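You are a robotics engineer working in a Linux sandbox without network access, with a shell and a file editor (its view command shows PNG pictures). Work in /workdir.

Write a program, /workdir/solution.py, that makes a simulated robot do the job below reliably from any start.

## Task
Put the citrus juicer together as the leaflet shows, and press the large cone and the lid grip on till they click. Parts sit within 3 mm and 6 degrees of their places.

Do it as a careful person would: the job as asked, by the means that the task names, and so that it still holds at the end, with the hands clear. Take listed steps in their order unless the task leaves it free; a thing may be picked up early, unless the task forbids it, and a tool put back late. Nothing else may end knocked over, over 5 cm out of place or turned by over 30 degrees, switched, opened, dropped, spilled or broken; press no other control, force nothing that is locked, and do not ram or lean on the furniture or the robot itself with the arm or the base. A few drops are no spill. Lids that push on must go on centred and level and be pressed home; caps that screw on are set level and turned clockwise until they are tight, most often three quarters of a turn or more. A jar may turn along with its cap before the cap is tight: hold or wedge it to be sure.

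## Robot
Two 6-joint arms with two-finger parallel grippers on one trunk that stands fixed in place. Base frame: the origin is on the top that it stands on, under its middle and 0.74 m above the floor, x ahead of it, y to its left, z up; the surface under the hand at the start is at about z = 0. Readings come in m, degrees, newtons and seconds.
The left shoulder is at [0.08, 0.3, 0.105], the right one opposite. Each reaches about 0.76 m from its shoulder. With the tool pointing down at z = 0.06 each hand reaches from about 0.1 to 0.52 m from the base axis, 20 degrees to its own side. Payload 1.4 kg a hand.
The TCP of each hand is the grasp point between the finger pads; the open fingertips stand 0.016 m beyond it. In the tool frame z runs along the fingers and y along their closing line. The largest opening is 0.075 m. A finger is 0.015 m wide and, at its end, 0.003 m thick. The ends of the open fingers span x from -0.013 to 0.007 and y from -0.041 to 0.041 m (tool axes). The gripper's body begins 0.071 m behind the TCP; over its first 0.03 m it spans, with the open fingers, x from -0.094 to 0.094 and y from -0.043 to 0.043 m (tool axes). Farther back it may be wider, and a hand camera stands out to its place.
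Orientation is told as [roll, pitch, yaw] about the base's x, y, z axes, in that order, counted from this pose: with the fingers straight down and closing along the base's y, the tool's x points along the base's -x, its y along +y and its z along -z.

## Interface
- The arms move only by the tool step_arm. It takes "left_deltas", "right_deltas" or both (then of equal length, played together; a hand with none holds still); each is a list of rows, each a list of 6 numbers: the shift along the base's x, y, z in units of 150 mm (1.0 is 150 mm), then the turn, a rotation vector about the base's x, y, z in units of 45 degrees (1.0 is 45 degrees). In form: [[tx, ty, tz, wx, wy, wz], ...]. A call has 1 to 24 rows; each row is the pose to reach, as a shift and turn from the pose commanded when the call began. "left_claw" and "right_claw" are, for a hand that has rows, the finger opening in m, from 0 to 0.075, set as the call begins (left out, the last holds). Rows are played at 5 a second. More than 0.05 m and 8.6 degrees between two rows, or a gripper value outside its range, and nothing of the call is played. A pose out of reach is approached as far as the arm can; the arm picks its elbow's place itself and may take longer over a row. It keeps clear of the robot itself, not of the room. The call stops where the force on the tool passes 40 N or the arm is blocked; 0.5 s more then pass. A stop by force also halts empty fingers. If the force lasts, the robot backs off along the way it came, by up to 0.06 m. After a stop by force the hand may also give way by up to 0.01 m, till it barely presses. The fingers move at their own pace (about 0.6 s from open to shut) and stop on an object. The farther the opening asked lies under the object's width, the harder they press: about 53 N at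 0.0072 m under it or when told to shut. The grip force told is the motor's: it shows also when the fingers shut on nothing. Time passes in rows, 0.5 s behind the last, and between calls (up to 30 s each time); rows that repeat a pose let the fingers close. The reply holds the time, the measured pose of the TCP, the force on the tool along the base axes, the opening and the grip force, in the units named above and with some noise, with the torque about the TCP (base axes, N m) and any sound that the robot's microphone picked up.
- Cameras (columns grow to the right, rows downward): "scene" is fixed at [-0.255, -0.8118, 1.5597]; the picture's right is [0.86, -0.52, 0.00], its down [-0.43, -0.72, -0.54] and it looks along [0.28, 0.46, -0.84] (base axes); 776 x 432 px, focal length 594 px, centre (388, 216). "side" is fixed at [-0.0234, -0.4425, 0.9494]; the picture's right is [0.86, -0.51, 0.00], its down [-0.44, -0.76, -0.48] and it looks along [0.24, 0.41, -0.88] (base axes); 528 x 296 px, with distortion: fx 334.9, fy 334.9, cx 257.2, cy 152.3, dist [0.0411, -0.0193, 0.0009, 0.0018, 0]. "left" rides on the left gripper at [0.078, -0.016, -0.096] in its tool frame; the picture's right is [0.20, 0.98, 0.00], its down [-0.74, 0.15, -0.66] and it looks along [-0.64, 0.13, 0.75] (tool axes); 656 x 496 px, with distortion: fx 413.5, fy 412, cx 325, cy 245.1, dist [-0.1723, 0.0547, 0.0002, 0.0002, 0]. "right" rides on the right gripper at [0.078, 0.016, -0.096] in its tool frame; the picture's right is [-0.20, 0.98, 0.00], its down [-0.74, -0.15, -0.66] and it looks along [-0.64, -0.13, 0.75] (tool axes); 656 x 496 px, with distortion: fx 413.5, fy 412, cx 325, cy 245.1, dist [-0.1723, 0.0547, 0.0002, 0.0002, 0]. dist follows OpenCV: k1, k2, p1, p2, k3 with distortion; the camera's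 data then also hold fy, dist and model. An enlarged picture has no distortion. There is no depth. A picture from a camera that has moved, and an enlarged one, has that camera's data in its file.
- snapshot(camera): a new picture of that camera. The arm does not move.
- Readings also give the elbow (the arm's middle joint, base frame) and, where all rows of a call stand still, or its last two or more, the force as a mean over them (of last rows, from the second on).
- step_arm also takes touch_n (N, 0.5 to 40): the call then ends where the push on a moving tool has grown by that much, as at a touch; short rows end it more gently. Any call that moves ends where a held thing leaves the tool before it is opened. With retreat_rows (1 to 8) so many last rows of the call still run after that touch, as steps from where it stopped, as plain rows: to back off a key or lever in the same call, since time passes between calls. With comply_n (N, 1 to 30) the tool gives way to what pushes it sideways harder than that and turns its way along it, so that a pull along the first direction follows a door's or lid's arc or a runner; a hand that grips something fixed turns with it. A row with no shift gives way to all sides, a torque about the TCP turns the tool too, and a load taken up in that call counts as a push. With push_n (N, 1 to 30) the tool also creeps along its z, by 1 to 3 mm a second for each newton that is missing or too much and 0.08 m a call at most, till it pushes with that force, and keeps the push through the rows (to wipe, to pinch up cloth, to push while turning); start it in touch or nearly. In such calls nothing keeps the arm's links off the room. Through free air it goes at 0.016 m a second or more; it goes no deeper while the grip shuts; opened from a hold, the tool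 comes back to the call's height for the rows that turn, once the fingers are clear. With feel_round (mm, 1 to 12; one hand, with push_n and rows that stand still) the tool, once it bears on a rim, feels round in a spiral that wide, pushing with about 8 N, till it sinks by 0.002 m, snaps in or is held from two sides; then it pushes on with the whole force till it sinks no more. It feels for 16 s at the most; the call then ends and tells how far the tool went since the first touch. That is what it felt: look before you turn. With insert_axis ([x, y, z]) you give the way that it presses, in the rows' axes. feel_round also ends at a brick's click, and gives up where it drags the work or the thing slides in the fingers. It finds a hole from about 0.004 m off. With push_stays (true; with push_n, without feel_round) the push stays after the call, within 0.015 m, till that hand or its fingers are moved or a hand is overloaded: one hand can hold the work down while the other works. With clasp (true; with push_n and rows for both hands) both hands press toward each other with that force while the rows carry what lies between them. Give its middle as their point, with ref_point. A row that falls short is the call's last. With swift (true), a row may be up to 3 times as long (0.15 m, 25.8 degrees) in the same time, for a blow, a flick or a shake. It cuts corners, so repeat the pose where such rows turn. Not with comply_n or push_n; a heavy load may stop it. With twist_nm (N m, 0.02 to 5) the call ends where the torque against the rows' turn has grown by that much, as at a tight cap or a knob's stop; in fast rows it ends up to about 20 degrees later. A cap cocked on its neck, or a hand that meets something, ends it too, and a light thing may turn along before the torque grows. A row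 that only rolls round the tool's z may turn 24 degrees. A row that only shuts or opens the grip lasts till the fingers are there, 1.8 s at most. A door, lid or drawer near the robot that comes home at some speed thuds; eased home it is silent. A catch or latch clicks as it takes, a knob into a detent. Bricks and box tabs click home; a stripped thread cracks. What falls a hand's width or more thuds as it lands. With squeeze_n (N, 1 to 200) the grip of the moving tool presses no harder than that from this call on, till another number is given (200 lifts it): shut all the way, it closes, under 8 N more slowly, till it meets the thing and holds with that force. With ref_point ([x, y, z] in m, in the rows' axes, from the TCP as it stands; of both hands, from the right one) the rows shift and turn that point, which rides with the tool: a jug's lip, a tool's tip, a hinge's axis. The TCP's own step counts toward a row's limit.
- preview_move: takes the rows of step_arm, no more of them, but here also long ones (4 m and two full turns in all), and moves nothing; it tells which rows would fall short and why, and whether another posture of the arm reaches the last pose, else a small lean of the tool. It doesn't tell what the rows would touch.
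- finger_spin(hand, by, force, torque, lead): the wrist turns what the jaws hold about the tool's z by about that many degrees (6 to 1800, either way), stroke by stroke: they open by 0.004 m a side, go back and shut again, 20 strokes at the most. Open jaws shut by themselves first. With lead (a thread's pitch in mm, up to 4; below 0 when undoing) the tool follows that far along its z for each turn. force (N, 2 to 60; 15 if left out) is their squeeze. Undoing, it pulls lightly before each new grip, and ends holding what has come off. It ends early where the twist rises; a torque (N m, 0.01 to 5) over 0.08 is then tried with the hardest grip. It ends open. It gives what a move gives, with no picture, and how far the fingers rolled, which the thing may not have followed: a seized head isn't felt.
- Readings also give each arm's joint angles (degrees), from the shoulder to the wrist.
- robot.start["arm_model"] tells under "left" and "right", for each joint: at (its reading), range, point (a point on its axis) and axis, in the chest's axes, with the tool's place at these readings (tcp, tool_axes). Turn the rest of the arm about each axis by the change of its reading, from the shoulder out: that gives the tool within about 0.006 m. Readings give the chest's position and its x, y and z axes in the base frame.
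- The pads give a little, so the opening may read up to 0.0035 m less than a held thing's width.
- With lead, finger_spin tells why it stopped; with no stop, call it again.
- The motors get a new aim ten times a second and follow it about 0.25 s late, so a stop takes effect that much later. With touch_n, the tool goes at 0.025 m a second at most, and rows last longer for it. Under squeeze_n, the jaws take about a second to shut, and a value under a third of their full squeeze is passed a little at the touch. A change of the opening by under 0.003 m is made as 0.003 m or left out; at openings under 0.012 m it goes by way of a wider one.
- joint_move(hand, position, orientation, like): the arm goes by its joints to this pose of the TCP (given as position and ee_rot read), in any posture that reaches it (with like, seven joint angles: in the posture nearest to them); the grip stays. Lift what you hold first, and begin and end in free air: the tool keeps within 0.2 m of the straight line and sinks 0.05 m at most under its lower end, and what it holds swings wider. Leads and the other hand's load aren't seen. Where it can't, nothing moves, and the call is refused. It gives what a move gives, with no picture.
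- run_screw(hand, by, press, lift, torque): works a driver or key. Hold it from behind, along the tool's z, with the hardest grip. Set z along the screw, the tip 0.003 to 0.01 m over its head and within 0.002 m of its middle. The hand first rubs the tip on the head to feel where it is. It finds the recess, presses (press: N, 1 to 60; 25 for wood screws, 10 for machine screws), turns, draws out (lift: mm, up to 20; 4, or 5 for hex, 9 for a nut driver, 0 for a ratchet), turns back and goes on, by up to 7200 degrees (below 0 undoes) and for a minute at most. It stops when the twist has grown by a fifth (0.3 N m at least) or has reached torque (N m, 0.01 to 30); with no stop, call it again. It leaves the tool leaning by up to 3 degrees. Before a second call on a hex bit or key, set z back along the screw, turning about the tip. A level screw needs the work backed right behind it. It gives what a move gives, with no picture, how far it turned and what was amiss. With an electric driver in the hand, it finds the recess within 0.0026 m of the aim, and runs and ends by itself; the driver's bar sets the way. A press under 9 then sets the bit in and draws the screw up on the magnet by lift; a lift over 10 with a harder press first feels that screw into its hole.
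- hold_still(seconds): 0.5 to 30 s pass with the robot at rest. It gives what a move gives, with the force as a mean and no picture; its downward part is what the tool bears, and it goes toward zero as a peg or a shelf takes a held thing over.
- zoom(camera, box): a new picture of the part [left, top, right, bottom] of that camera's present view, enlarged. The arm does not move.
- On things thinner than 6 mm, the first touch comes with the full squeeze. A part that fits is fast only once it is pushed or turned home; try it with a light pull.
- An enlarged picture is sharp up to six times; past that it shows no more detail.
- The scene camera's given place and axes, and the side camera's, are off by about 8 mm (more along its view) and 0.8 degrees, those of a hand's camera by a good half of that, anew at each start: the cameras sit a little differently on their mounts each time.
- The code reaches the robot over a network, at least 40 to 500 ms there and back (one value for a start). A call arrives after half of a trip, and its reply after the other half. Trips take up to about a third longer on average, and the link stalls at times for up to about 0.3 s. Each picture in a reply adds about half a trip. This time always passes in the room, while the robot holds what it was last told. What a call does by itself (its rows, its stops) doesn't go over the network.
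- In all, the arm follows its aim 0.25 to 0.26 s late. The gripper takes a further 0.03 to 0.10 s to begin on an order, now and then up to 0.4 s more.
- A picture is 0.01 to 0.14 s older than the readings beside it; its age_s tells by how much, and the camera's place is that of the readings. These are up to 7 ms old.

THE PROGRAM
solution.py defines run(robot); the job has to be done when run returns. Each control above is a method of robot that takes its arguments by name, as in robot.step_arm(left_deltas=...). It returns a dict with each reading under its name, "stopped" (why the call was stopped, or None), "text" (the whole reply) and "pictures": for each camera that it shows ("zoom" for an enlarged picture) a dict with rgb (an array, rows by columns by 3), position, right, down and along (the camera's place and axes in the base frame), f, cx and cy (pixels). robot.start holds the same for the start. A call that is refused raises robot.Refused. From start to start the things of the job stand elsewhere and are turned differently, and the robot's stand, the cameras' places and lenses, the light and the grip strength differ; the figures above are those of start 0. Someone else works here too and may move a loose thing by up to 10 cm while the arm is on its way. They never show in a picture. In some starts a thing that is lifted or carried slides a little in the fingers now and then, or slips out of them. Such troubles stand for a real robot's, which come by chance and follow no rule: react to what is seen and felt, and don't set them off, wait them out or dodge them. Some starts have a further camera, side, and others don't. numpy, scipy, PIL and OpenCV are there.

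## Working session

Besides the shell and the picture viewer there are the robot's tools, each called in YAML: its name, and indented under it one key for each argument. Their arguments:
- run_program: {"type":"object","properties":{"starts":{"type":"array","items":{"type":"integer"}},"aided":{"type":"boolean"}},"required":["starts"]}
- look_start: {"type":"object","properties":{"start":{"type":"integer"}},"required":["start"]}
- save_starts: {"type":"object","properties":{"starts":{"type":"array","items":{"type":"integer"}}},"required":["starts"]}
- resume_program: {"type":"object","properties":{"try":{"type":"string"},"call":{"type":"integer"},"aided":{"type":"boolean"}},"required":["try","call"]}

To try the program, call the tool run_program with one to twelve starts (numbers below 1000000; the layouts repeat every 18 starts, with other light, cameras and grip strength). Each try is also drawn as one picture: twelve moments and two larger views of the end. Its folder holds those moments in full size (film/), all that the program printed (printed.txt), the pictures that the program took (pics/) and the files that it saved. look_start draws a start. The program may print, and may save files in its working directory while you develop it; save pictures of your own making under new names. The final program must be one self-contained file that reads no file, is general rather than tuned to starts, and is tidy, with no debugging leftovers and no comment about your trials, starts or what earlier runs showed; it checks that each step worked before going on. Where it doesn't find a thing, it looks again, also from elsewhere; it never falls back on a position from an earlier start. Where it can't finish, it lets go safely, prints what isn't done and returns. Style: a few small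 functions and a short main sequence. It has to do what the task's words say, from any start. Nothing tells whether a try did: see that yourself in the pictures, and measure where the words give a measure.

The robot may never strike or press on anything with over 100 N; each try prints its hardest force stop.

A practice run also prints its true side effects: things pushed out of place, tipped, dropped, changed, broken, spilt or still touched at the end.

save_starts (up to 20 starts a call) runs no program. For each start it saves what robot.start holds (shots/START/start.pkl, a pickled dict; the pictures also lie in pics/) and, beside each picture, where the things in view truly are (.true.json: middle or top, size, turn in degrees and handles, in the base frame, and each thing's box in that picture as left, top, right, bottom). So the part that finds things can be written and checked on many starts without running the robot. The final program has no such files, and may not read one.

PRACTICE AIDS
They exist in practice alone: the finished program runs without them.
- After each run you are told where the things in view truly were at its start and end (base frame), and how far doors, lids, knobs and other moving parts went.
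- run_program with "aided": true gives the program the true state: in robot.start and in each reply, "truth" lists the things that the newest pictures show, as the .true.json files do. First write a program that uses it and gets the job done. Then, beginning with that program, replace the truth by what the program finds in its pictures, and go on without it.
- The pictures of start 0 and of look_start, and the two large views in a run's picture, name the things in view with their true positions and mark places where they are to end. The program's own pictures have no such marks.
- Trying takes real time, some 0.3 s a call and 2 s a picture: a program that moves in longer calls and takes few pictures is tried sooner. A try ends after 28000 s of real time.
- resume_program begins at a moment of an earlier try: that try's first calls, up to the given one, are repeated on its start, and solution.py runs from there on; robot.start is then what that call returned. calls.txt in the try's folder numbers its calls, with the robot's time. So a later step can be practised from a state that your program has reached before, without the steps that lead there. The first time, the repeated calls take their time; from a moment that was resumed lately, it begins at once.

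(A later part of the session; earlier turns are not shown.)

View /workdir/runs/009_start12/film.png

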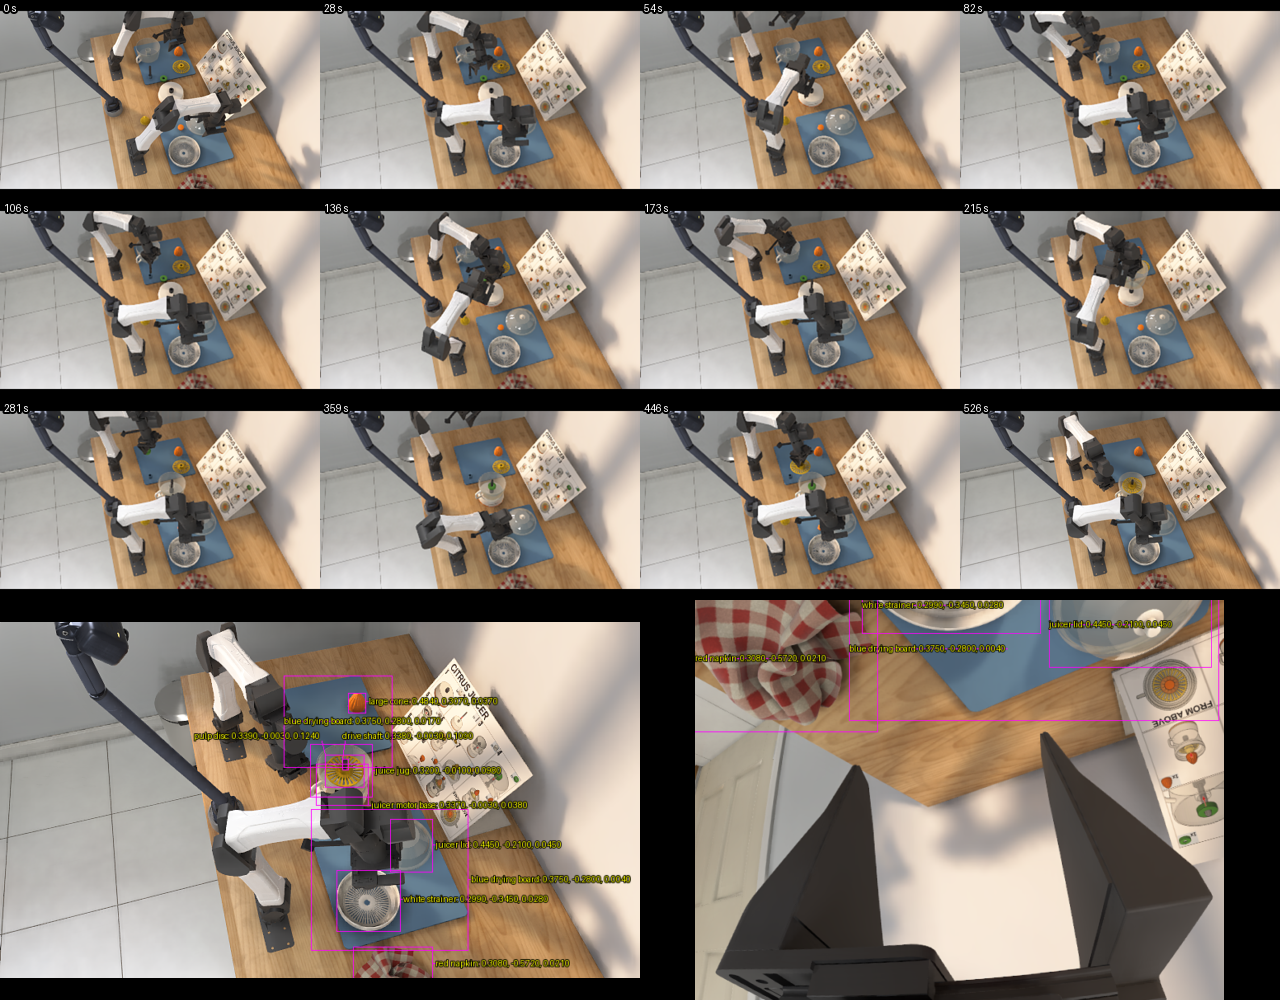

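```bash
cd /workdir; cat > lg.sh <<'E'
#!/bin/sh
# lg.sh run from to [grep-v]
sed -n "$2,$3p" runs/$1*/out.txt | grep -Ev "${4:-^$}" | sed -E "s/stopped in row ([0-9]+) \((left|right) hand\): /STOP\1 /; s/the force on the tool changed by as much as was asked[^[]*/touch /; s/; the commanded pose is now the measured one//g; s/(left|right)_claw': (0\.[0-9]{1,4})[0-9]*/claw \2/; s/\. /  /g; s/ +/ /g; s/\[ /[/g; s/ \]/]/g" | cut -c1-${W:-170}
E
chmod +x lg.sh; ./lg.sh 009 150 423 'motor base|park|out of reach' | awk '!/^ p/ || /NO|true/' | head -210
```

```text
#106 t171 l n6 {'touch_n': 12} [273.1 340 65.1] F [0.1, -0.2, 2.1] w 53.9 
#108 t173 l n2 {'touch_n': 10} [278.8 338.7 67.4] F [2.7, 0.2, 1.2] w 53.9 
#109 t174 l n2 {'touch_n': 10} [275.6 338.7 59.8] F [-0.3, -0.9, 1.0] w 53.9 
#110 t176 l n2 {'touch_n': 10} [278.5 337.8 67] F [0.5, 0.7, -3.1] w 53.9 
#111 t178 l n2 {'touch_n': 10} [276.5 336.4 61.5] F [0.1, 0.9, 2.2] w 53.9 
#112 t180 l n5 {'claw 0.0} [276 336.9 61] F [0.2, -1.9, 2.3] w 34.7 
#113 t182 l n7 [272.9 337.7 121.4] F [-1.1, -1.4, -4.1] w 34.7 
== insert left jug cpu 20
#116 t187 l n1 [264.6 241.7 267.4] F [-1.2, 1.4, -5.1] w 34.7 
#117 t193 r n23 {'claw 0.075} [226.8 -43.3 243.7] F [1.6, 2.1, 3.5] w 74.9 
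 p56 r drive shaft: ok 0.78 n113 inn [-0.2 0.2 0.2] 0.2 sd 0.8 err [-2.4 -0.7 0.8] tilt 0.6/1 true [0 1 54.5] yaw -67.3/-68.0
 p59 l drive shaft: NO 0.45 n104 inn [-0.7 -0.3 -0.6] 0.4 sd 0.7 err [-2.7 -0.5 0.9] tilt 0.6/1 true [0 1 54.5] yaw -67.3/-68.0
 p60 l jug: NO 0.33 n397 inn [-0 0.1 -1.1] 0.1 sd 0.7 err [-4.7 -1.7 -2.2] tilt 12.0/12
#124 t202 l n23 [319.7 7.2 215.8] F [-2.0, 4.2, -4.7] w 34.7 load [-9.5 9.3 165.8] [1 -1.6] 
#125 t203 l n2 [327.3 0.7 216.3] F [-2.8, 2.7, -4.9] w 34.7 load [-0.9 2.9 166.3] [0.7 -0.6] 
#126 t205 l n2 [328.2 -0.6 213.6] F [2.5, -5.1, 2.2] w 34.7 load [0.5 1.4 163.6] [0.3 -0.3] 
#127 t206 l n2 [328.8 -2.4 223.5] F [0.6, -0.2, -3.4] w 34.7 load [2.2 -1.2 173.7] [-0.7 0.6] 
 p62 r drive shaft: ok 0.69 n113 inn [-0.5 -0.3 -0.3] 0.5 sd 0.6 err [-2.7 -0.6 0.8] tilt 0.5/0 true [0 1 54.5] yaw -67.3/-68.0
 p63 r jug: ok 0.37 n350 inn [-1 -1.2 -2.3] 0.5 sd 1.5 err [-4.7 -1.7 1.8] tilt 1.0/1 true [3.1 -1.1 170.2]
 p65 l drive shaft: NO 0.32 n70 inn [-1 0.3 -0.6] 0.5 sd 0.7 err [-2.6 -0.6 0.7] tilt 0.5/0 true [0 1 54.5] yaw -67.3/-68.0
 p66 l jug: NO 0.33 n397 inn [0.1 0 -1.3] 0.2 sd 0.6 err [-3.8 -1.3 1.6] tilt 1.0/1 true [3.1 -1.1 170.2]
#134 t211 l n2 [327.1 0.4 215.3] F [1.2, -3.0, -0.5] w 34.7 load [-0.2 1.8 165.1] [0.3 -0.1] 
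#135 t212 l n2 [325.9 -0.8 216.6] F [0.1, -1.9, -3.6] w 34.7 load [-1.1 0.4 166.4] [0.2 -0.1] 
#136 t213 l n2 [328.4 1.7 216.6] F [-0.3, -2.1, -1.5] w 34.7 load [1.3 3.6 166.4] [-0.1 -0.5] 
#137 t215 l n2 [326.4 -1.2 219.4] F [2.1, -1.7, -1.6] w 34.7 load [-0.2 -0.3 169.3] [-0.3 0.5] 
#138 t217 l n5 {'touch_n': 8} [326.5 1.4 204] F [1.3, -4.0, 0.5] w 34.7 load [-1.4 2.6 153.8] [0.9 -0] 
#139 t219 l n6 {'touch_n': 8} [327.6 0.5 186.2] F [2.5, -4.0, 0.4] w 34.7 load [0.6 2.4 136] [-0 -0.5] 
 p68 r drive shaft: NO 0.48 n94 inn [-0.1 0.1 -0.4] 0.3 sd 0.6 err [-2.7 -0.6 0.7] tilt 0.5/0 true [0 1 54.5] yaw -67.3/-68.0
 p69 r jug: ok 0.39 n360 inn [0.5 -0.3 -2.2] 0.1 sd 1.3 err [-5.3 -1.9 2.2] tilt 2.5/3 true [1 5.2 123.2]
 p71 l drive shaft: NO 0.38 n112 inn [-1.1 0.2 -0.9] 0.5 sd 0.6 err [-2.7 -0.6 0.7] tilt 0.5/0 true [0 1 54.5] yaw -67.3/-68.0
 p72 l jug: NO 0.33 n383 inn [0.8 0.2 -1] 0.2 sd 0.6 err [-3.7 -1.5 1.6] tilt 2.4/3 true [-0 5.2 123.2]
#151 t232 l n5 {'claw 0.0544} [327.3 0.2 183.4] F [1.8, -1.8, 1.0] w 54.6 
#152 t234 l n9 [329.5 2.4 285.9] F [-2.7, 4.5, -5.9] w 54.6 
 p74 r drive shaft: ok 0.71 n113 inn [-0.1 0 0.1] 0.4 sd 0.6 err [-2.7 -0.6 0.7] tilt 0.4/0 true [0 1 54.5] yaw -67.3/-67.0
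 p75 r jug: NO 0.15 n449 inn [-5.1 3.5 -2.3] 2.3 sd 2.6 err [-3.8 3.5 69.6] tilt 2.4/0 true [-0 0.2 55.2]
 p77 l drive shaft: NO 0.00 n0 inn [0 0 0.] 0.0 sd 2.1 err [-2.7 -0.6 0.7] tilt 0.4/0 true [0 1 54.5] yaw -67.3/-67.0
 p78 l jug: NO 0.15 n201 inn [-0.9 9.2 2.8] 4.1 sd 3.1 err [-3.8 3.5 69.6] tilt 2.4/0 true [-0 0.2 55.2]
== plan collar 0.49 left tilts 30.0 30.0
#160 t250 r n2 {'claw 0.075} [273.8 -356.6 267.4] F [0.4, 2.1, 0.1] w 74.9 
== pick left collar cpu 29
#162 t257 l n11 {'claw 0.065} [288.9 138.5 163.9] F [2.6, -2.1, 3.0] w 65.5 
#164 t261 l n15 [324 131.1 49.5] F [-3.3, 0.6, -1.9] w 65.5 
#165 t262 l n2 [329.8 130.8 45.2] F [-2.6, 1.8, -0.6] w 65.5 
#166 t264 l n2 [326.4 130.3 42.3] F [0.4, 1.2, 1.5] w 65.5 
#168 t266 l n2 {'touch_n': 12} [324 131.4 32.8] F [-0.5, 0.9, 2.1] w 65.5 
#170 t268 l n2 {'touch_n': 10} [324.1 131 25.8] F [-0.1, 1.8, 3.6] w 65.5 
#171 t269 l n2 {'touch_n': 10} [328 129.5 26.7] F [-3.9, 2.0, -0.4] w 65.5 
#172 t271 l n2 {'touch_n': 10} [329.3 130.9 27.2] F [3.0, -0.4, -0.7] w 65.5 
#173 t272 l n2 {'touch_n': 10} [326.6 129.9 26.4] F [4.1, -1.3, 1.2] w 65.5 
#174 t274 l n5 {'claw 0.0} [325.8 129.8 26.3] F [3.8, 0.1, 0.9] w 44.1 
#175 t276 l n4 [327.4 130.5 54.3] F [-0.6, 0.5, -3.0] w 44.1 
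== insert left collar cpu 30
#178 t283 l n6 [279.3 66 216.1] F [0.2, 1.7, 3.2] w 44.1 
#179 t288 r n22 {'claw 0.075} [218.1 -94.3 231.4] F [1.6, 0.9, 2.8] w 74.9 
 p84 r drive shaft: ok 0.70 n112 inn [0.4 0.5 -0] 0.2 sd 0.7 err [-2.8 -0.6 0.7] tilt 0.5/0 true [0 1 54.5] yaw -67.3/-67.0
 p87 l drive shaft: ok 0.59 n64 inn [-1.1 -0.1 -0.2] 0.5 sd 0.6 err [-3.2 -1 1] tilt 0.4/0 true [0 1 54.5] yaw -67.3/-67.0
#186 t294 l n9 [325.8 4.9 180] F [-2.4, 2.6, -2.3] w 44.1 load [-5 4.2 162] [1.2 -0.9] 
#187 t296 l n2 [331.6 2.2 187.3] F [-2.9, 3.4, -3.0] w 44.1 load [1.5 2 169.5] [-0.1 -0.1] 
#188 t297 l n2 [329.2 0 183.8] F [1.8, -1.6, 2.0] w 44.1 load [-0.7 -0.5 165.9] [0.1 -0.1] 
#189 t298 l n2 [331.3 0.5 187.3] F [-0.7, 0.4, -2.9] w 44.1 load [1.5 0.2 169.5] [-0.3 0.2] 
 p90 r drive shaft: ok 0.75 n99 inn [0.2 0.4 0.1] 0.3 sd 0.5 err [-3.2 0 1] tilt 0.4/0 true [0 0 54.5] yaw -67.3/-67.0
 p91 r collar: ok 0.85 n97 inn [-0.5 -0.6 0.7] 0.2 sd 1.2 err [-3.5 -0.7 0.4] tilt 0.3/0 true [2 0 168.1]
 p93 l drive shaft: ok 0.79 n68 inn [-0.4 0 0.2] 0.2 sd 0.5 err [-3.4 -0.1 1.1] tilt 0.3/0 true [0 0 54.5] yaw -67.3/-67.0
 p94 l collar: ok 0.76 n139 inn [-0 -0 0.3] 0.1 sd 0.4 err [-3.5 -1.2 0.9] tilt 0.4/0 true [2 0 168.1]
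#196 t303 l n2 [327.6 0.5 183.9] F [3.3, -3.6, 2.5] w 44.1 load [-2 -0.4 165.9] [0.3 -0.2] 
#197 t304 l n2 [329.2 2.7 182.9] F [0.4, -1.4, -0.4] w 44.1 load [-0.7 2.1 164.9] [0.4 -0.4] 
#198 t306 l n2 [329.8 -1.2 189.4] F [1.3, -0.4, -0.6] w 44.1 load [0.7 -2 171.5] [-0.7 0.4] 
#199 t307 l n2 [328.6 2.8 182.1] F [0.0, -0.5, 1.0] w 44.1 load [-1.3 2.1 164.1] [0.4 -0.1] 
#200 t308 l n3 {'touch_n': 8} [328.4 0.8 176.7] F [2.8, -2.7, 2.6] w 44.1 load [-1.3 0.1 158.6] [0.2 -0.2] 
#201 t311 l n7 {'touch_n': 8} [330.9 1.6 152] F [2.7, -3.5, 2.6] w 44.1 load [1.2 1.3 134] [0.1 -0.3] 
#202 t313 l n6 {'touch_n': 8} [327.8 1.2 134.5] F [2.8, -3.3, 1.9] w 44.1 load [-1.8 0.3 116.5] [0.1 -0] 
#203 t315 l n6 {'touch_n': 8} [330.7 1.1 120.3] F [-1.0, -0.5, 6.2] w 44.1 load [1.3 0.6 102.4] [-0.4 0.4] 
#204 t317 l n4 {'touch_n': 8} [329.7 -1.5 119.8] F [-0.8, 1.3, 8.2] w 44.1 load [0.7 -2.3 101.9] [-0.7 0.7] 
 p96 r drive shaft: NO 0.24 n16 inn [0.2 -0 0] 0.1 sd 0.5 err [-4.4 -0.1 1.1] tilt 0.3/1 true [1 0 54.5] yaw -67.3/-67.0
 p97 r collar: ok 0.86 n66 inn [0.6 0.8 2.3] 1.0 sd 1.3 err [-3.4 -1.3 0.1] tilt 0.8/0 true [1 0 102.1]
 p99 l drive shaft: ok 0.51 n71 inn [-0.4 -0.1 0.6] 0.6 sd 0.8 err [-4.4 -0.1 1.1] tilt 0.2/1 true [1 0 54.5] yaw -67.3/-67.0
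 p100 l collar: ok 0.72 n113 inn [0 -0 0.2] 0.9 sd 0.3 err [-2.3 -1.1 0.1] tilt 0.7/0 true [1 0 102.1]
#211 t322 l n5 {'claw 0.065} [330.7 0.5 110.7] F [1.1, -1.6, 2.8] w 65.1 
#212 t325 l n8 [332.9 -1.2 187.2] F [-2.9, 2.9, -2.5] w 65.1 
 p102 r drive shaft: ok 0.68 n78 inn [-1 0 0.1] 0.9 sd 0.5 err [-4.2 -0.2 1] tilt 0.2/1 true [1 0 54.5] yaw -67.2/-67.0
 p103 r collar: ok 0.77 n150 inn [0.5 -0.9 1.1] 0.8 sd 2.1 err [-2.5 -0.3 -0.5] tilt 0.2/0 true [1 0 102.1]
 p105 l drive shaft: ok 0.64 n64 inn [-0.3 0.2 0.7] 0.3 sd 0.7 err [-4.3 -0.2 1.1] tilt 0.2/1 true [1 0 54.5] yaw -67.2/-67.0
 p106 l collar: ok 0.71 n150 inn [-0.6 -0.2 0.7] 0.4 sd 1.2 err [-3 -0.8 -0.2] tilt 0.3/0 true [1 0 102.1]
== plan strainer 1.0 right tilts 30.1 30.0
#219 t340 l n24 {'claw 0.075} [288.2 351 277.6] F [1.9, -0.3, 1.5] w 74.9 
== pick right strainer cpu 38
#223 t349 r n21 [280.5 -275.6 68.7] F [-0.5, 0.2, 1.3] w 23.1 
#224 t350 r n2 [292.6 -278.7 73.4] F [2.5, 1.2, 1.9] w 23.1 
#225 t352 r n2 [289.6 -278.4 67.3] F [0.9, -1.2, 1.0] w 23.1 
#226 t353 r n2 [288.9 -280.1 72.3] F [-0.8, -0.3, -2.5] w 23.1 
#228 t355 r n3 {'touch_n': 12} [286.7 -277.4 56] F [-0.4, 0.8, 1.7] w 23.1 
#230 t357 r n2 {'touch_n': 10} [289 -280.6 53.8] F [2.0, 0.7, 1.4] w 23.1 
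#231 t359 r n2 {'touch_n': 10} [288.7 -278.4 52.3] F [2.6, 1.8, 1.0] w 23.1 
#232 t361 r n5 {'claw 0.0} [288.6 -277.7 52.1] F [0.7, 1.4, 2.5] w 3.2 
#233 t363 r n4 [289.8 -276.7 85] F [-0.2, 1.1, -1.9] w 0.0 STOP4 the held thing left the tool ['stopped in row 4 (right hand): the held thing left the tool']
 p110 r strainer: NO 0.36 n141 inn [-2.7 2 0.5] 5.3 sd 2.3 err [-3.1 -10.7 31.6] tilt 1.0/0
== insert right strainer cpu 38
#235 t370 r n24 [342.5 -51.4 280.2] F [1.4, 1.3, 1.5] w 0.0 
#236 t374 r n16 [279.1 55.2 217.5] F [-2.2, -4.3, -4.0] w 0.0 load [-1.9 -2.1 174.3] [0.1 1.2] 
#238 t377 l n1 {'claw 0.075} [281.9 353.8 277.9] F [1.2, -0.6, 0.2] w 74.9 
 p112 l drive shaft: NO 0.00 n0 inn [0 0 0.] 0.0 sd 2.8 err [-4.3 -0.3 1.1] tilt 0.2/1 true [1 0 54.5] yaw -67.3/-67.0
 p113 l strainer: NO 0.00 n0 inn [0 0 0.] 0.0 sd 3.7 err [32.5 340.2 166.5] tilt 1.1/0
 p115 r drive shaft: NO 0.07 n10 inn [-0 -0 -0.] 0.0 sd 0.9 err [-4.3 -0.3 1.1] tilt 0.2/1 true [1 0 54.5] yaw -67.3/-67.0
 p116 r strainer: NO 0.23 n174 inn [-0.5 0.6 -2] 1.2 sd 2.3 err [32.6 340.4 165.7] tilt 1.1/0
#245 t382 r n2 [280.4 55.6 204.9] F [2.3, 4.8, 2.7] w 0.0 load [-1.2 -2.1 161.6] [0.5 1.5] 
#246 t383 r n2 [282.6 58.6 216.6] F [-1.0, 1.4, -0.4] w 0.0 load [1.3 3.3 171.9] [-0.3 -1] 
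#247 t384 r n2 [280.4 55.3 214.5] F [-1.9, -3.4, -1.7] w 0.0 load [-0.3 -0.9 170.7] [-0.2 0.1] 
#248 t386 r n2 [281.9 55.5 211.6] F [-2.4, -2.6, -1.8] w 0.0 load [0.5 -1 167.5] [0.2 0.2] 
 p118 l drive shaft: NO 0.00 n0 inn [0 0 0.] 0.0 sd 2.8 err [-4.3 -0.3 1.1] tilt 0.2/1 true [1 0 54.5] yaw -67.3/-67.0
 p119 l strainer: NO 0.00 n0 inn [0 0 0.] 0.0 sd 3.6 err [35.2 340.6 159.5] tilt 0.4/0
 p121 r drive shaft: NO 0.16 n11 inn [-0 0.2 -0] 0.0 sd 0.8 err [-4.3 -0.3 1.1] tilt 0.2/1 true [1 0 54.5] yaw -67.3/-67.0
 p122 r strainer: NO 0.25 n167 inn [-0.5 3.8 -1.5] 2.3 sd 2.3 err [36 342.3 158.8] tilt 0.5/0
#255 t390 r n2 [282 57.3 212.1] F [2.6, 4.6, 3.8] w 0.0 load [0.6 0.3 168.8] [-0.6 0.3] 
#256 t392 r n2 [280.2 56.5 209.3] F [1.9, 5.4, 3.3] w 0.0 load [-1.1 0.3 164.8] [0.5 0.2] 
#257 t393 r n2 [281.3 58.4 214.4] F [0.8, -1.0, -2.2] w 0.0 load [0.3 2.7 170.1] [-0.2 -0.5] 
#258 t394 r n2 [281.9 53.3 206.3] F [2.1, 3.4, 2.2] w 0.0 load [0.8 -4 163.1] [-0.1 0.9] 
#259 t396 r n3 {'touch_n': 8} [279.4 58.4 201] F [2.2, 5.5, 3.4] w 0.0 load [-2.7 1.6 156.2] [0.6 0] 
#260 t398 r n7 {'touch_n': 8} [283.2 55.9 182.1] F [0.8, 4.4, 2.6] w 0.0 load [1.8 -0.5 138] [-0.1 -0.1] 
#261 t400 r n7 {'touch_n': 8} [282 56.4 162.4] F [2.4, 3.5, 2.7] w 0.0 load [0.7 -0.2 118.5] [-0.4 -0.2] 
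#262 t402 r n3 {'touch_n': 8} [281.5 55.7 153.6] F [-0.7, 0.7, 1.6] w 0.0 load [-0.3 -1.1 109.2] [0.3 0] 
 p124 l drive shaft: NO 0.00 n0 inn [0 0 0.] 0.0 sd 2.8 err [-4.3 -0.3 1.1] tilt 0.2/1 true [1 0 54.5] yaw -67.3/-67.0
 p125 l strainer: NO 0.00 n0 inn [0 0 0.] 0.0 sd 3.8 err [34.3 340.5 101.3] tilt 0.3/0
 p127 r drive shaft: ok 0.68 n69 inn [-1.7 -0.7 0] 0.9 sd 0.7 err [-4.6 -0.5 1.1] tilt 0.1/1 true [1 0 54.5] yaw -67.3/-67.0
 p128 r strainer: NO 0.31 n127 inn [-4 1.9 2.4] 7.5 sd 2.3 err [33.9 342 100.1] tilt 0.5/0
#269 t408 r n5 {'claw 0.023} [275.4 64.2 153.7] F [-1.7, -0.5, 3.0] w 22.7 
#270 t409 r n4 [278.3 60.3 190] F [-2.2, -4.6, -2.9] w 23.1 
 p130 l drive shaft: NO 0.00 n0 inn [0 0 0.] 0.0 sd 2.8 err [-3.6 -0.5 1.1] tilt 0.1/1 true [0 0 54.5] yaw -67.3/-67.0
 p131 l strainer: NO 0.00 n0 inn [0 0 0.] 0.0 sd 4.2 err [33.9 342 100.1] tilt 0.5/0
 p133 r drive shaft: ok 0.60 n69 inn [-1.1 0.6 -0.1] 0.6 sd 0.8 err [-3.7 -0.6 1.2] tilt 0.0/1 true [0 0 54.5] yaw -67.3/-67.0
 p134 r strainer: NO 0.30 n162 inn [-6.2 -6.6 -0.4] 2.8 sd 3.2 err [33.9 342 100] tilt 0.4/0
== plan pulp disc 0.94 left tilts 30.6 30.0
#277 t422 r n24 {'claw 0.075} [333.9 -265.6 279.1] F [2.3, 0.3, 2.8] w 74.5 
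== pick left pulp disc cpu 45
#279 t429 l n16 {'claw 0.0520} [452.6 193.6 60] F [-0.5, 0.5, 1.9] w 52.2 
#281 t431 l n3 [455 192.6 48.4] F [-0.4, 0.5, 1.6] w 52.2 
#283 t433 l n3 {'touch_n': 12} [455.5 191.5 35.1] F [-0.3, 0.9, 2.4] w 52.2 
#285 t435 l n2 {'touch_n': 10} [455.3 191.7 30] F [-0.5, 0.2, 1.5] w 52.2 
#286 t437 l n5 {'claw 0.0} [456.1 191.4 29.7] F [0.9, -0.1, 4.7] w 30.4 
#287 t438 l n4 [457.2 192.3 55.4] F [0.2, 0.1, -2.6] w 30.4 
== insert left pulp disc cpu 46
#290 t446 l n7 [284 72.4 230.3] F [-0.9, 1.8, 2.2] w 30.4 
#291 t451 r n22 {'claw 0.075} [213.8 -107.3 207.9] F [1.0, 0.7, 3.4] w 74.5 
 p140 r drive shaft: ok 0.73 n63 inn [0.2 0.4 0.4] 0.4 sd 2.3 err [-3.5 -0.6 1.1] tilt 0.1/1 true [0 0 54.5] yaw -67.3/-67.0
 p143 l drive shaft: NO 0.00 n0 inn [0 0 0.] 0.0 sd 0.6 err [-3.5 -0.6 1.1] tilt 0.1/1 true [0 0 54.5] yaw -67.3/-67.0
#298 t457 l n9 [328.5 4.3 185.1] F [-2.5, 3.3, -2.5] w 30.4 load [-3.2 3.3 164.6] [0.7 -0.5] 
#299 t458 l n2 [331.2 1.1 187.1] F [-3.1, 3.2, -3.4] w 30.4 load [0 0.5 166.6] [0.2 -0.3] 
#300 t460 l n2 [330.9 -0.7 190.3] F [0.0, 0.9, -2.8] w 30.4 load [0 -1.6 169.8] [-0.1 0.2] 
#301 t461 l n2 [331.6 2.2 187.9] F [2.6, -2.5, 2.0] w 30.4 load [0.3 1.5 167.4] [0.2 -0.1] 
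 p146 r drive shaft: ok 0.72 n42 inn [-0.4 0 0.2] 0.5 sd 0.7 err [-3.5 -0.7 1.1] tilt 0.1/1 true [0 0 54.5] yaw -67.3/-67.0
 p147 r pulp disc: ok 0.63 n144 inn [-0.5 -0.9 -0.9] 0.3 sd 1.3 err [-3.9 0.6 1] tilt 0.3/0 true [1 0 165.2]
 p149 l drive shaft: NO 0.00 n7 inn [0 0 0.] 0.0 sd 1.0 err [-3.5 -0.7 1.1] tilt 0.1/1 true [0 0 54.5] yaw -67.3/-67.0
 p150 l pulp disc: ok 0.70 n160 inn [-0.1 -0.1 0.4] 0.1 sd 0.4 err [-3.2 1.1 0.8] tilt 0.3/0 true [1 0 165.2]
#308 t466 l n2 [328.9 1.7 184.7] F [1.9, -1.1, 0.2] w 30.4 load [-2.4 0.8 164.1] [0.4 -0.7] 
#309 t467 l n2 [332.5 -2.1 191.3] F [0.5, -1.2, -1.4] w 30.4 load [1.9 -3.1 170.8] [-0.4 0.8] 
#310 t468 l n2 [329 1.2 183.3] F [4.0, -3.3, 1.3] w 30.4 load [-2.2 0.2 162.7] [0.4 -0.6] 
#311 t470 l n2 [332.5 -1 192.2] F [-0.9, -0.7, -2.7] w 30.4 load [1.8 -2 171.7] [-0.5 0.7] 
#312 t472 l n5 {'touch_n': 8} [329.2 2.9 173.9] F [3.5, -3.2, 2.3] w 30.4 load [-2.2 2.1 153.3] [0.4 -0.8] 
#313 t474 l n6 {'touch_n': 8} [332.1 0.8 157.3] F [2.8, -3.8, 3.8] w 30.4 load [0.9 -0.1 136.8] [0.2 0.2] 
#314 t476 l n6 {'touch_n': 8} [330.8 1.3 137.3] F [3.4, -3.0, 1.2] w 30.4 load [-0.2 0.5 116.8] [0 -0.1] 
#315 t477 l n2 {'touch_n': 8} [330.8 0.3 137.2] F [3.3, -1.9, 2.9] w 30.4 load [0.1 -0.8 116.7] [-0.7 0.6] 
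 p152 r drive shaft: NO 0.00 n8 inn [0 0 0.] 0.0 sd 0.8 err [-4.5 -0.7 1.1] tilt 0.1/1 true [1 0 54.5] yaw -67.3/-68.0
 p153 r pulp disc: ok 0.78 n25 inn [0.1 0.4 0.3] 0.4 sd 1.4 err [-5.4 -1.4 1.4] tilt 1.0/1 true [2 0 115.2]
 p155 l drive shaft: ok 0.67 n51 inn [0.1 0.5 0.3] 0.2 sd 0.6 err [-4.5 -0.7 1.1] tilt 0.1/1 true [1 0 54.5] yaw -67.4/-68.0
 p156 l pulp disc: ok 0.81 n85 inn [-0 -0.1 0.5] 0.2 sd 0.3 err [-4 -1.5 0.8] tilt 1.2/1 true [2 0 115.2]
#322 t483 l n5 {'claw 0.0520} [331.3 0.2 136.8] F [2.8, -3.0, 1.6] w 51.4 
#323 t485 l n6 [334 -1.4 192.2] F [-3.6, 3.2, -2.5] w 51.4 
 p158 r drive shaft: ok 0.65 n59 inn [-0.3 -0 0.1] 0.7 sd 0.7 err [-4.5 -0.7 1.1] tilt 0.1/1 true [1 0 54.5] yaw -67.4/-68.0
 p159 r pulp disc: ok 0.79 n65 inn [0.8 -0.5 0.8] 1.3 sd 2.1 err [-4.5 -0.6 0.7] tilt 0.0/0 true [2 0 115.2]
 p161 l drive shaft: ok 0.65 n53 inn [1.4 0.3 0.6] 0.1 sd 1.4 err [-4.5 -0.8 1] tilt 0.2/1 true [1 0 54.5] yaw -67.4/-68.0
 p162 l pulp disc: ok 0.74 n135 inn [-0.2 -1 0.8] 0.1 sd 1.4 err [-4.7 -0.8 0.4] tilt 0.0/0 true [2 0 115.2]
== plan small cone 1.17 left tilts 24.5 25.0
#331 t498 r n1 {'claw 0.075} [262.2 -360.4 269.4] F [-0.7, 1.6, -2.3] w 74.5 
== pick left small cone cpu 51
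#332 t504 l n24 {'claw 0.063} [138.8 -107.1 161.4] F [-0.1, -0.3, 1.5] w 62.6 
#333 t506 l n5 {'claw 0.063} [143.6 -116.1 77.4] F [-0.9, -0.4, 1.5] w 62.6 
#335 t508 l n2 [147.4 -115.9 68.9] F [0.0, -2.6, 1.7] w 62.6 
#337 t511 l n5 {'touch_n': 12} [145.6 -114.9 25.4] F [1.3, -0.1, 1.0] w 62.6 
#339 t513 l n2 {'touch_n': 10} [144.1 -117 21.2] F [0.3, 0.6, 0.8] w 62.6 
#340 t515 l n2 {'touch_n': 10} [148.5 -117.5 20.4] F [-2.1, 4.6, -0.5] w 62.6 
#341 t516 l n2 {'touch_n': 10} [143.8 -115.5 18.1] F [0.0, -1.4, 4.1] w 62.6 
#342 t518 l n2 {'touch_n': 10} [148.7 -118.6 22.3] F [-1.2, 0.7, -0.4] w 62.6 
#343 t520 l n5 {'claw 0.0} [150.1 -118.5 22.5] F [-0.5, -0.7, 0.7] w 39.5 
#344 t522 l n6 [150.2 -119.4 76.8] F [-0.1, -0.4, -2.8] w 39.5 
== insert left small cone cpu 52
#346 t526 l n24 [166.7 -32.8 185.7] F [0.1, -0.3, -2.0] w 0.0 STOP8 the held thing left the tool ['heard: thud', 'stopped in row 8 (left hand): the held thing left the to
!! SETBACK STOP8 the held thing left the tool
Traceback (most recent call last):
 File "solution.py", line 1163, in run
 try: _run(robot)
 ~~~~^^^^^^^
 File "solution.py", line 1080, in run
 insert(cell, arm, part, put)
 ~~~~~~^^^^^^^^^^^^^^^^^^^^^^
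 File "solution.py", line 1101, in new
 r = old(*a, **k)
 File "solution.py", line 1047, in insert
 travel(arm, arm.solve(over_seat(cell, part, tool, design.entry + .015))[0])
 ~~~~~~^^^^^^^^^^^^^^^^^^^^^^^^^^^^^^^^^^^^^^^^^^^^^^^^^^^^^^^^^^^^^^^^^^^^^
 File "solution.py", line 853, in travel
 raise Setback(stop)
<run_path>.Setback: STOP8 the held thing left the tool
```

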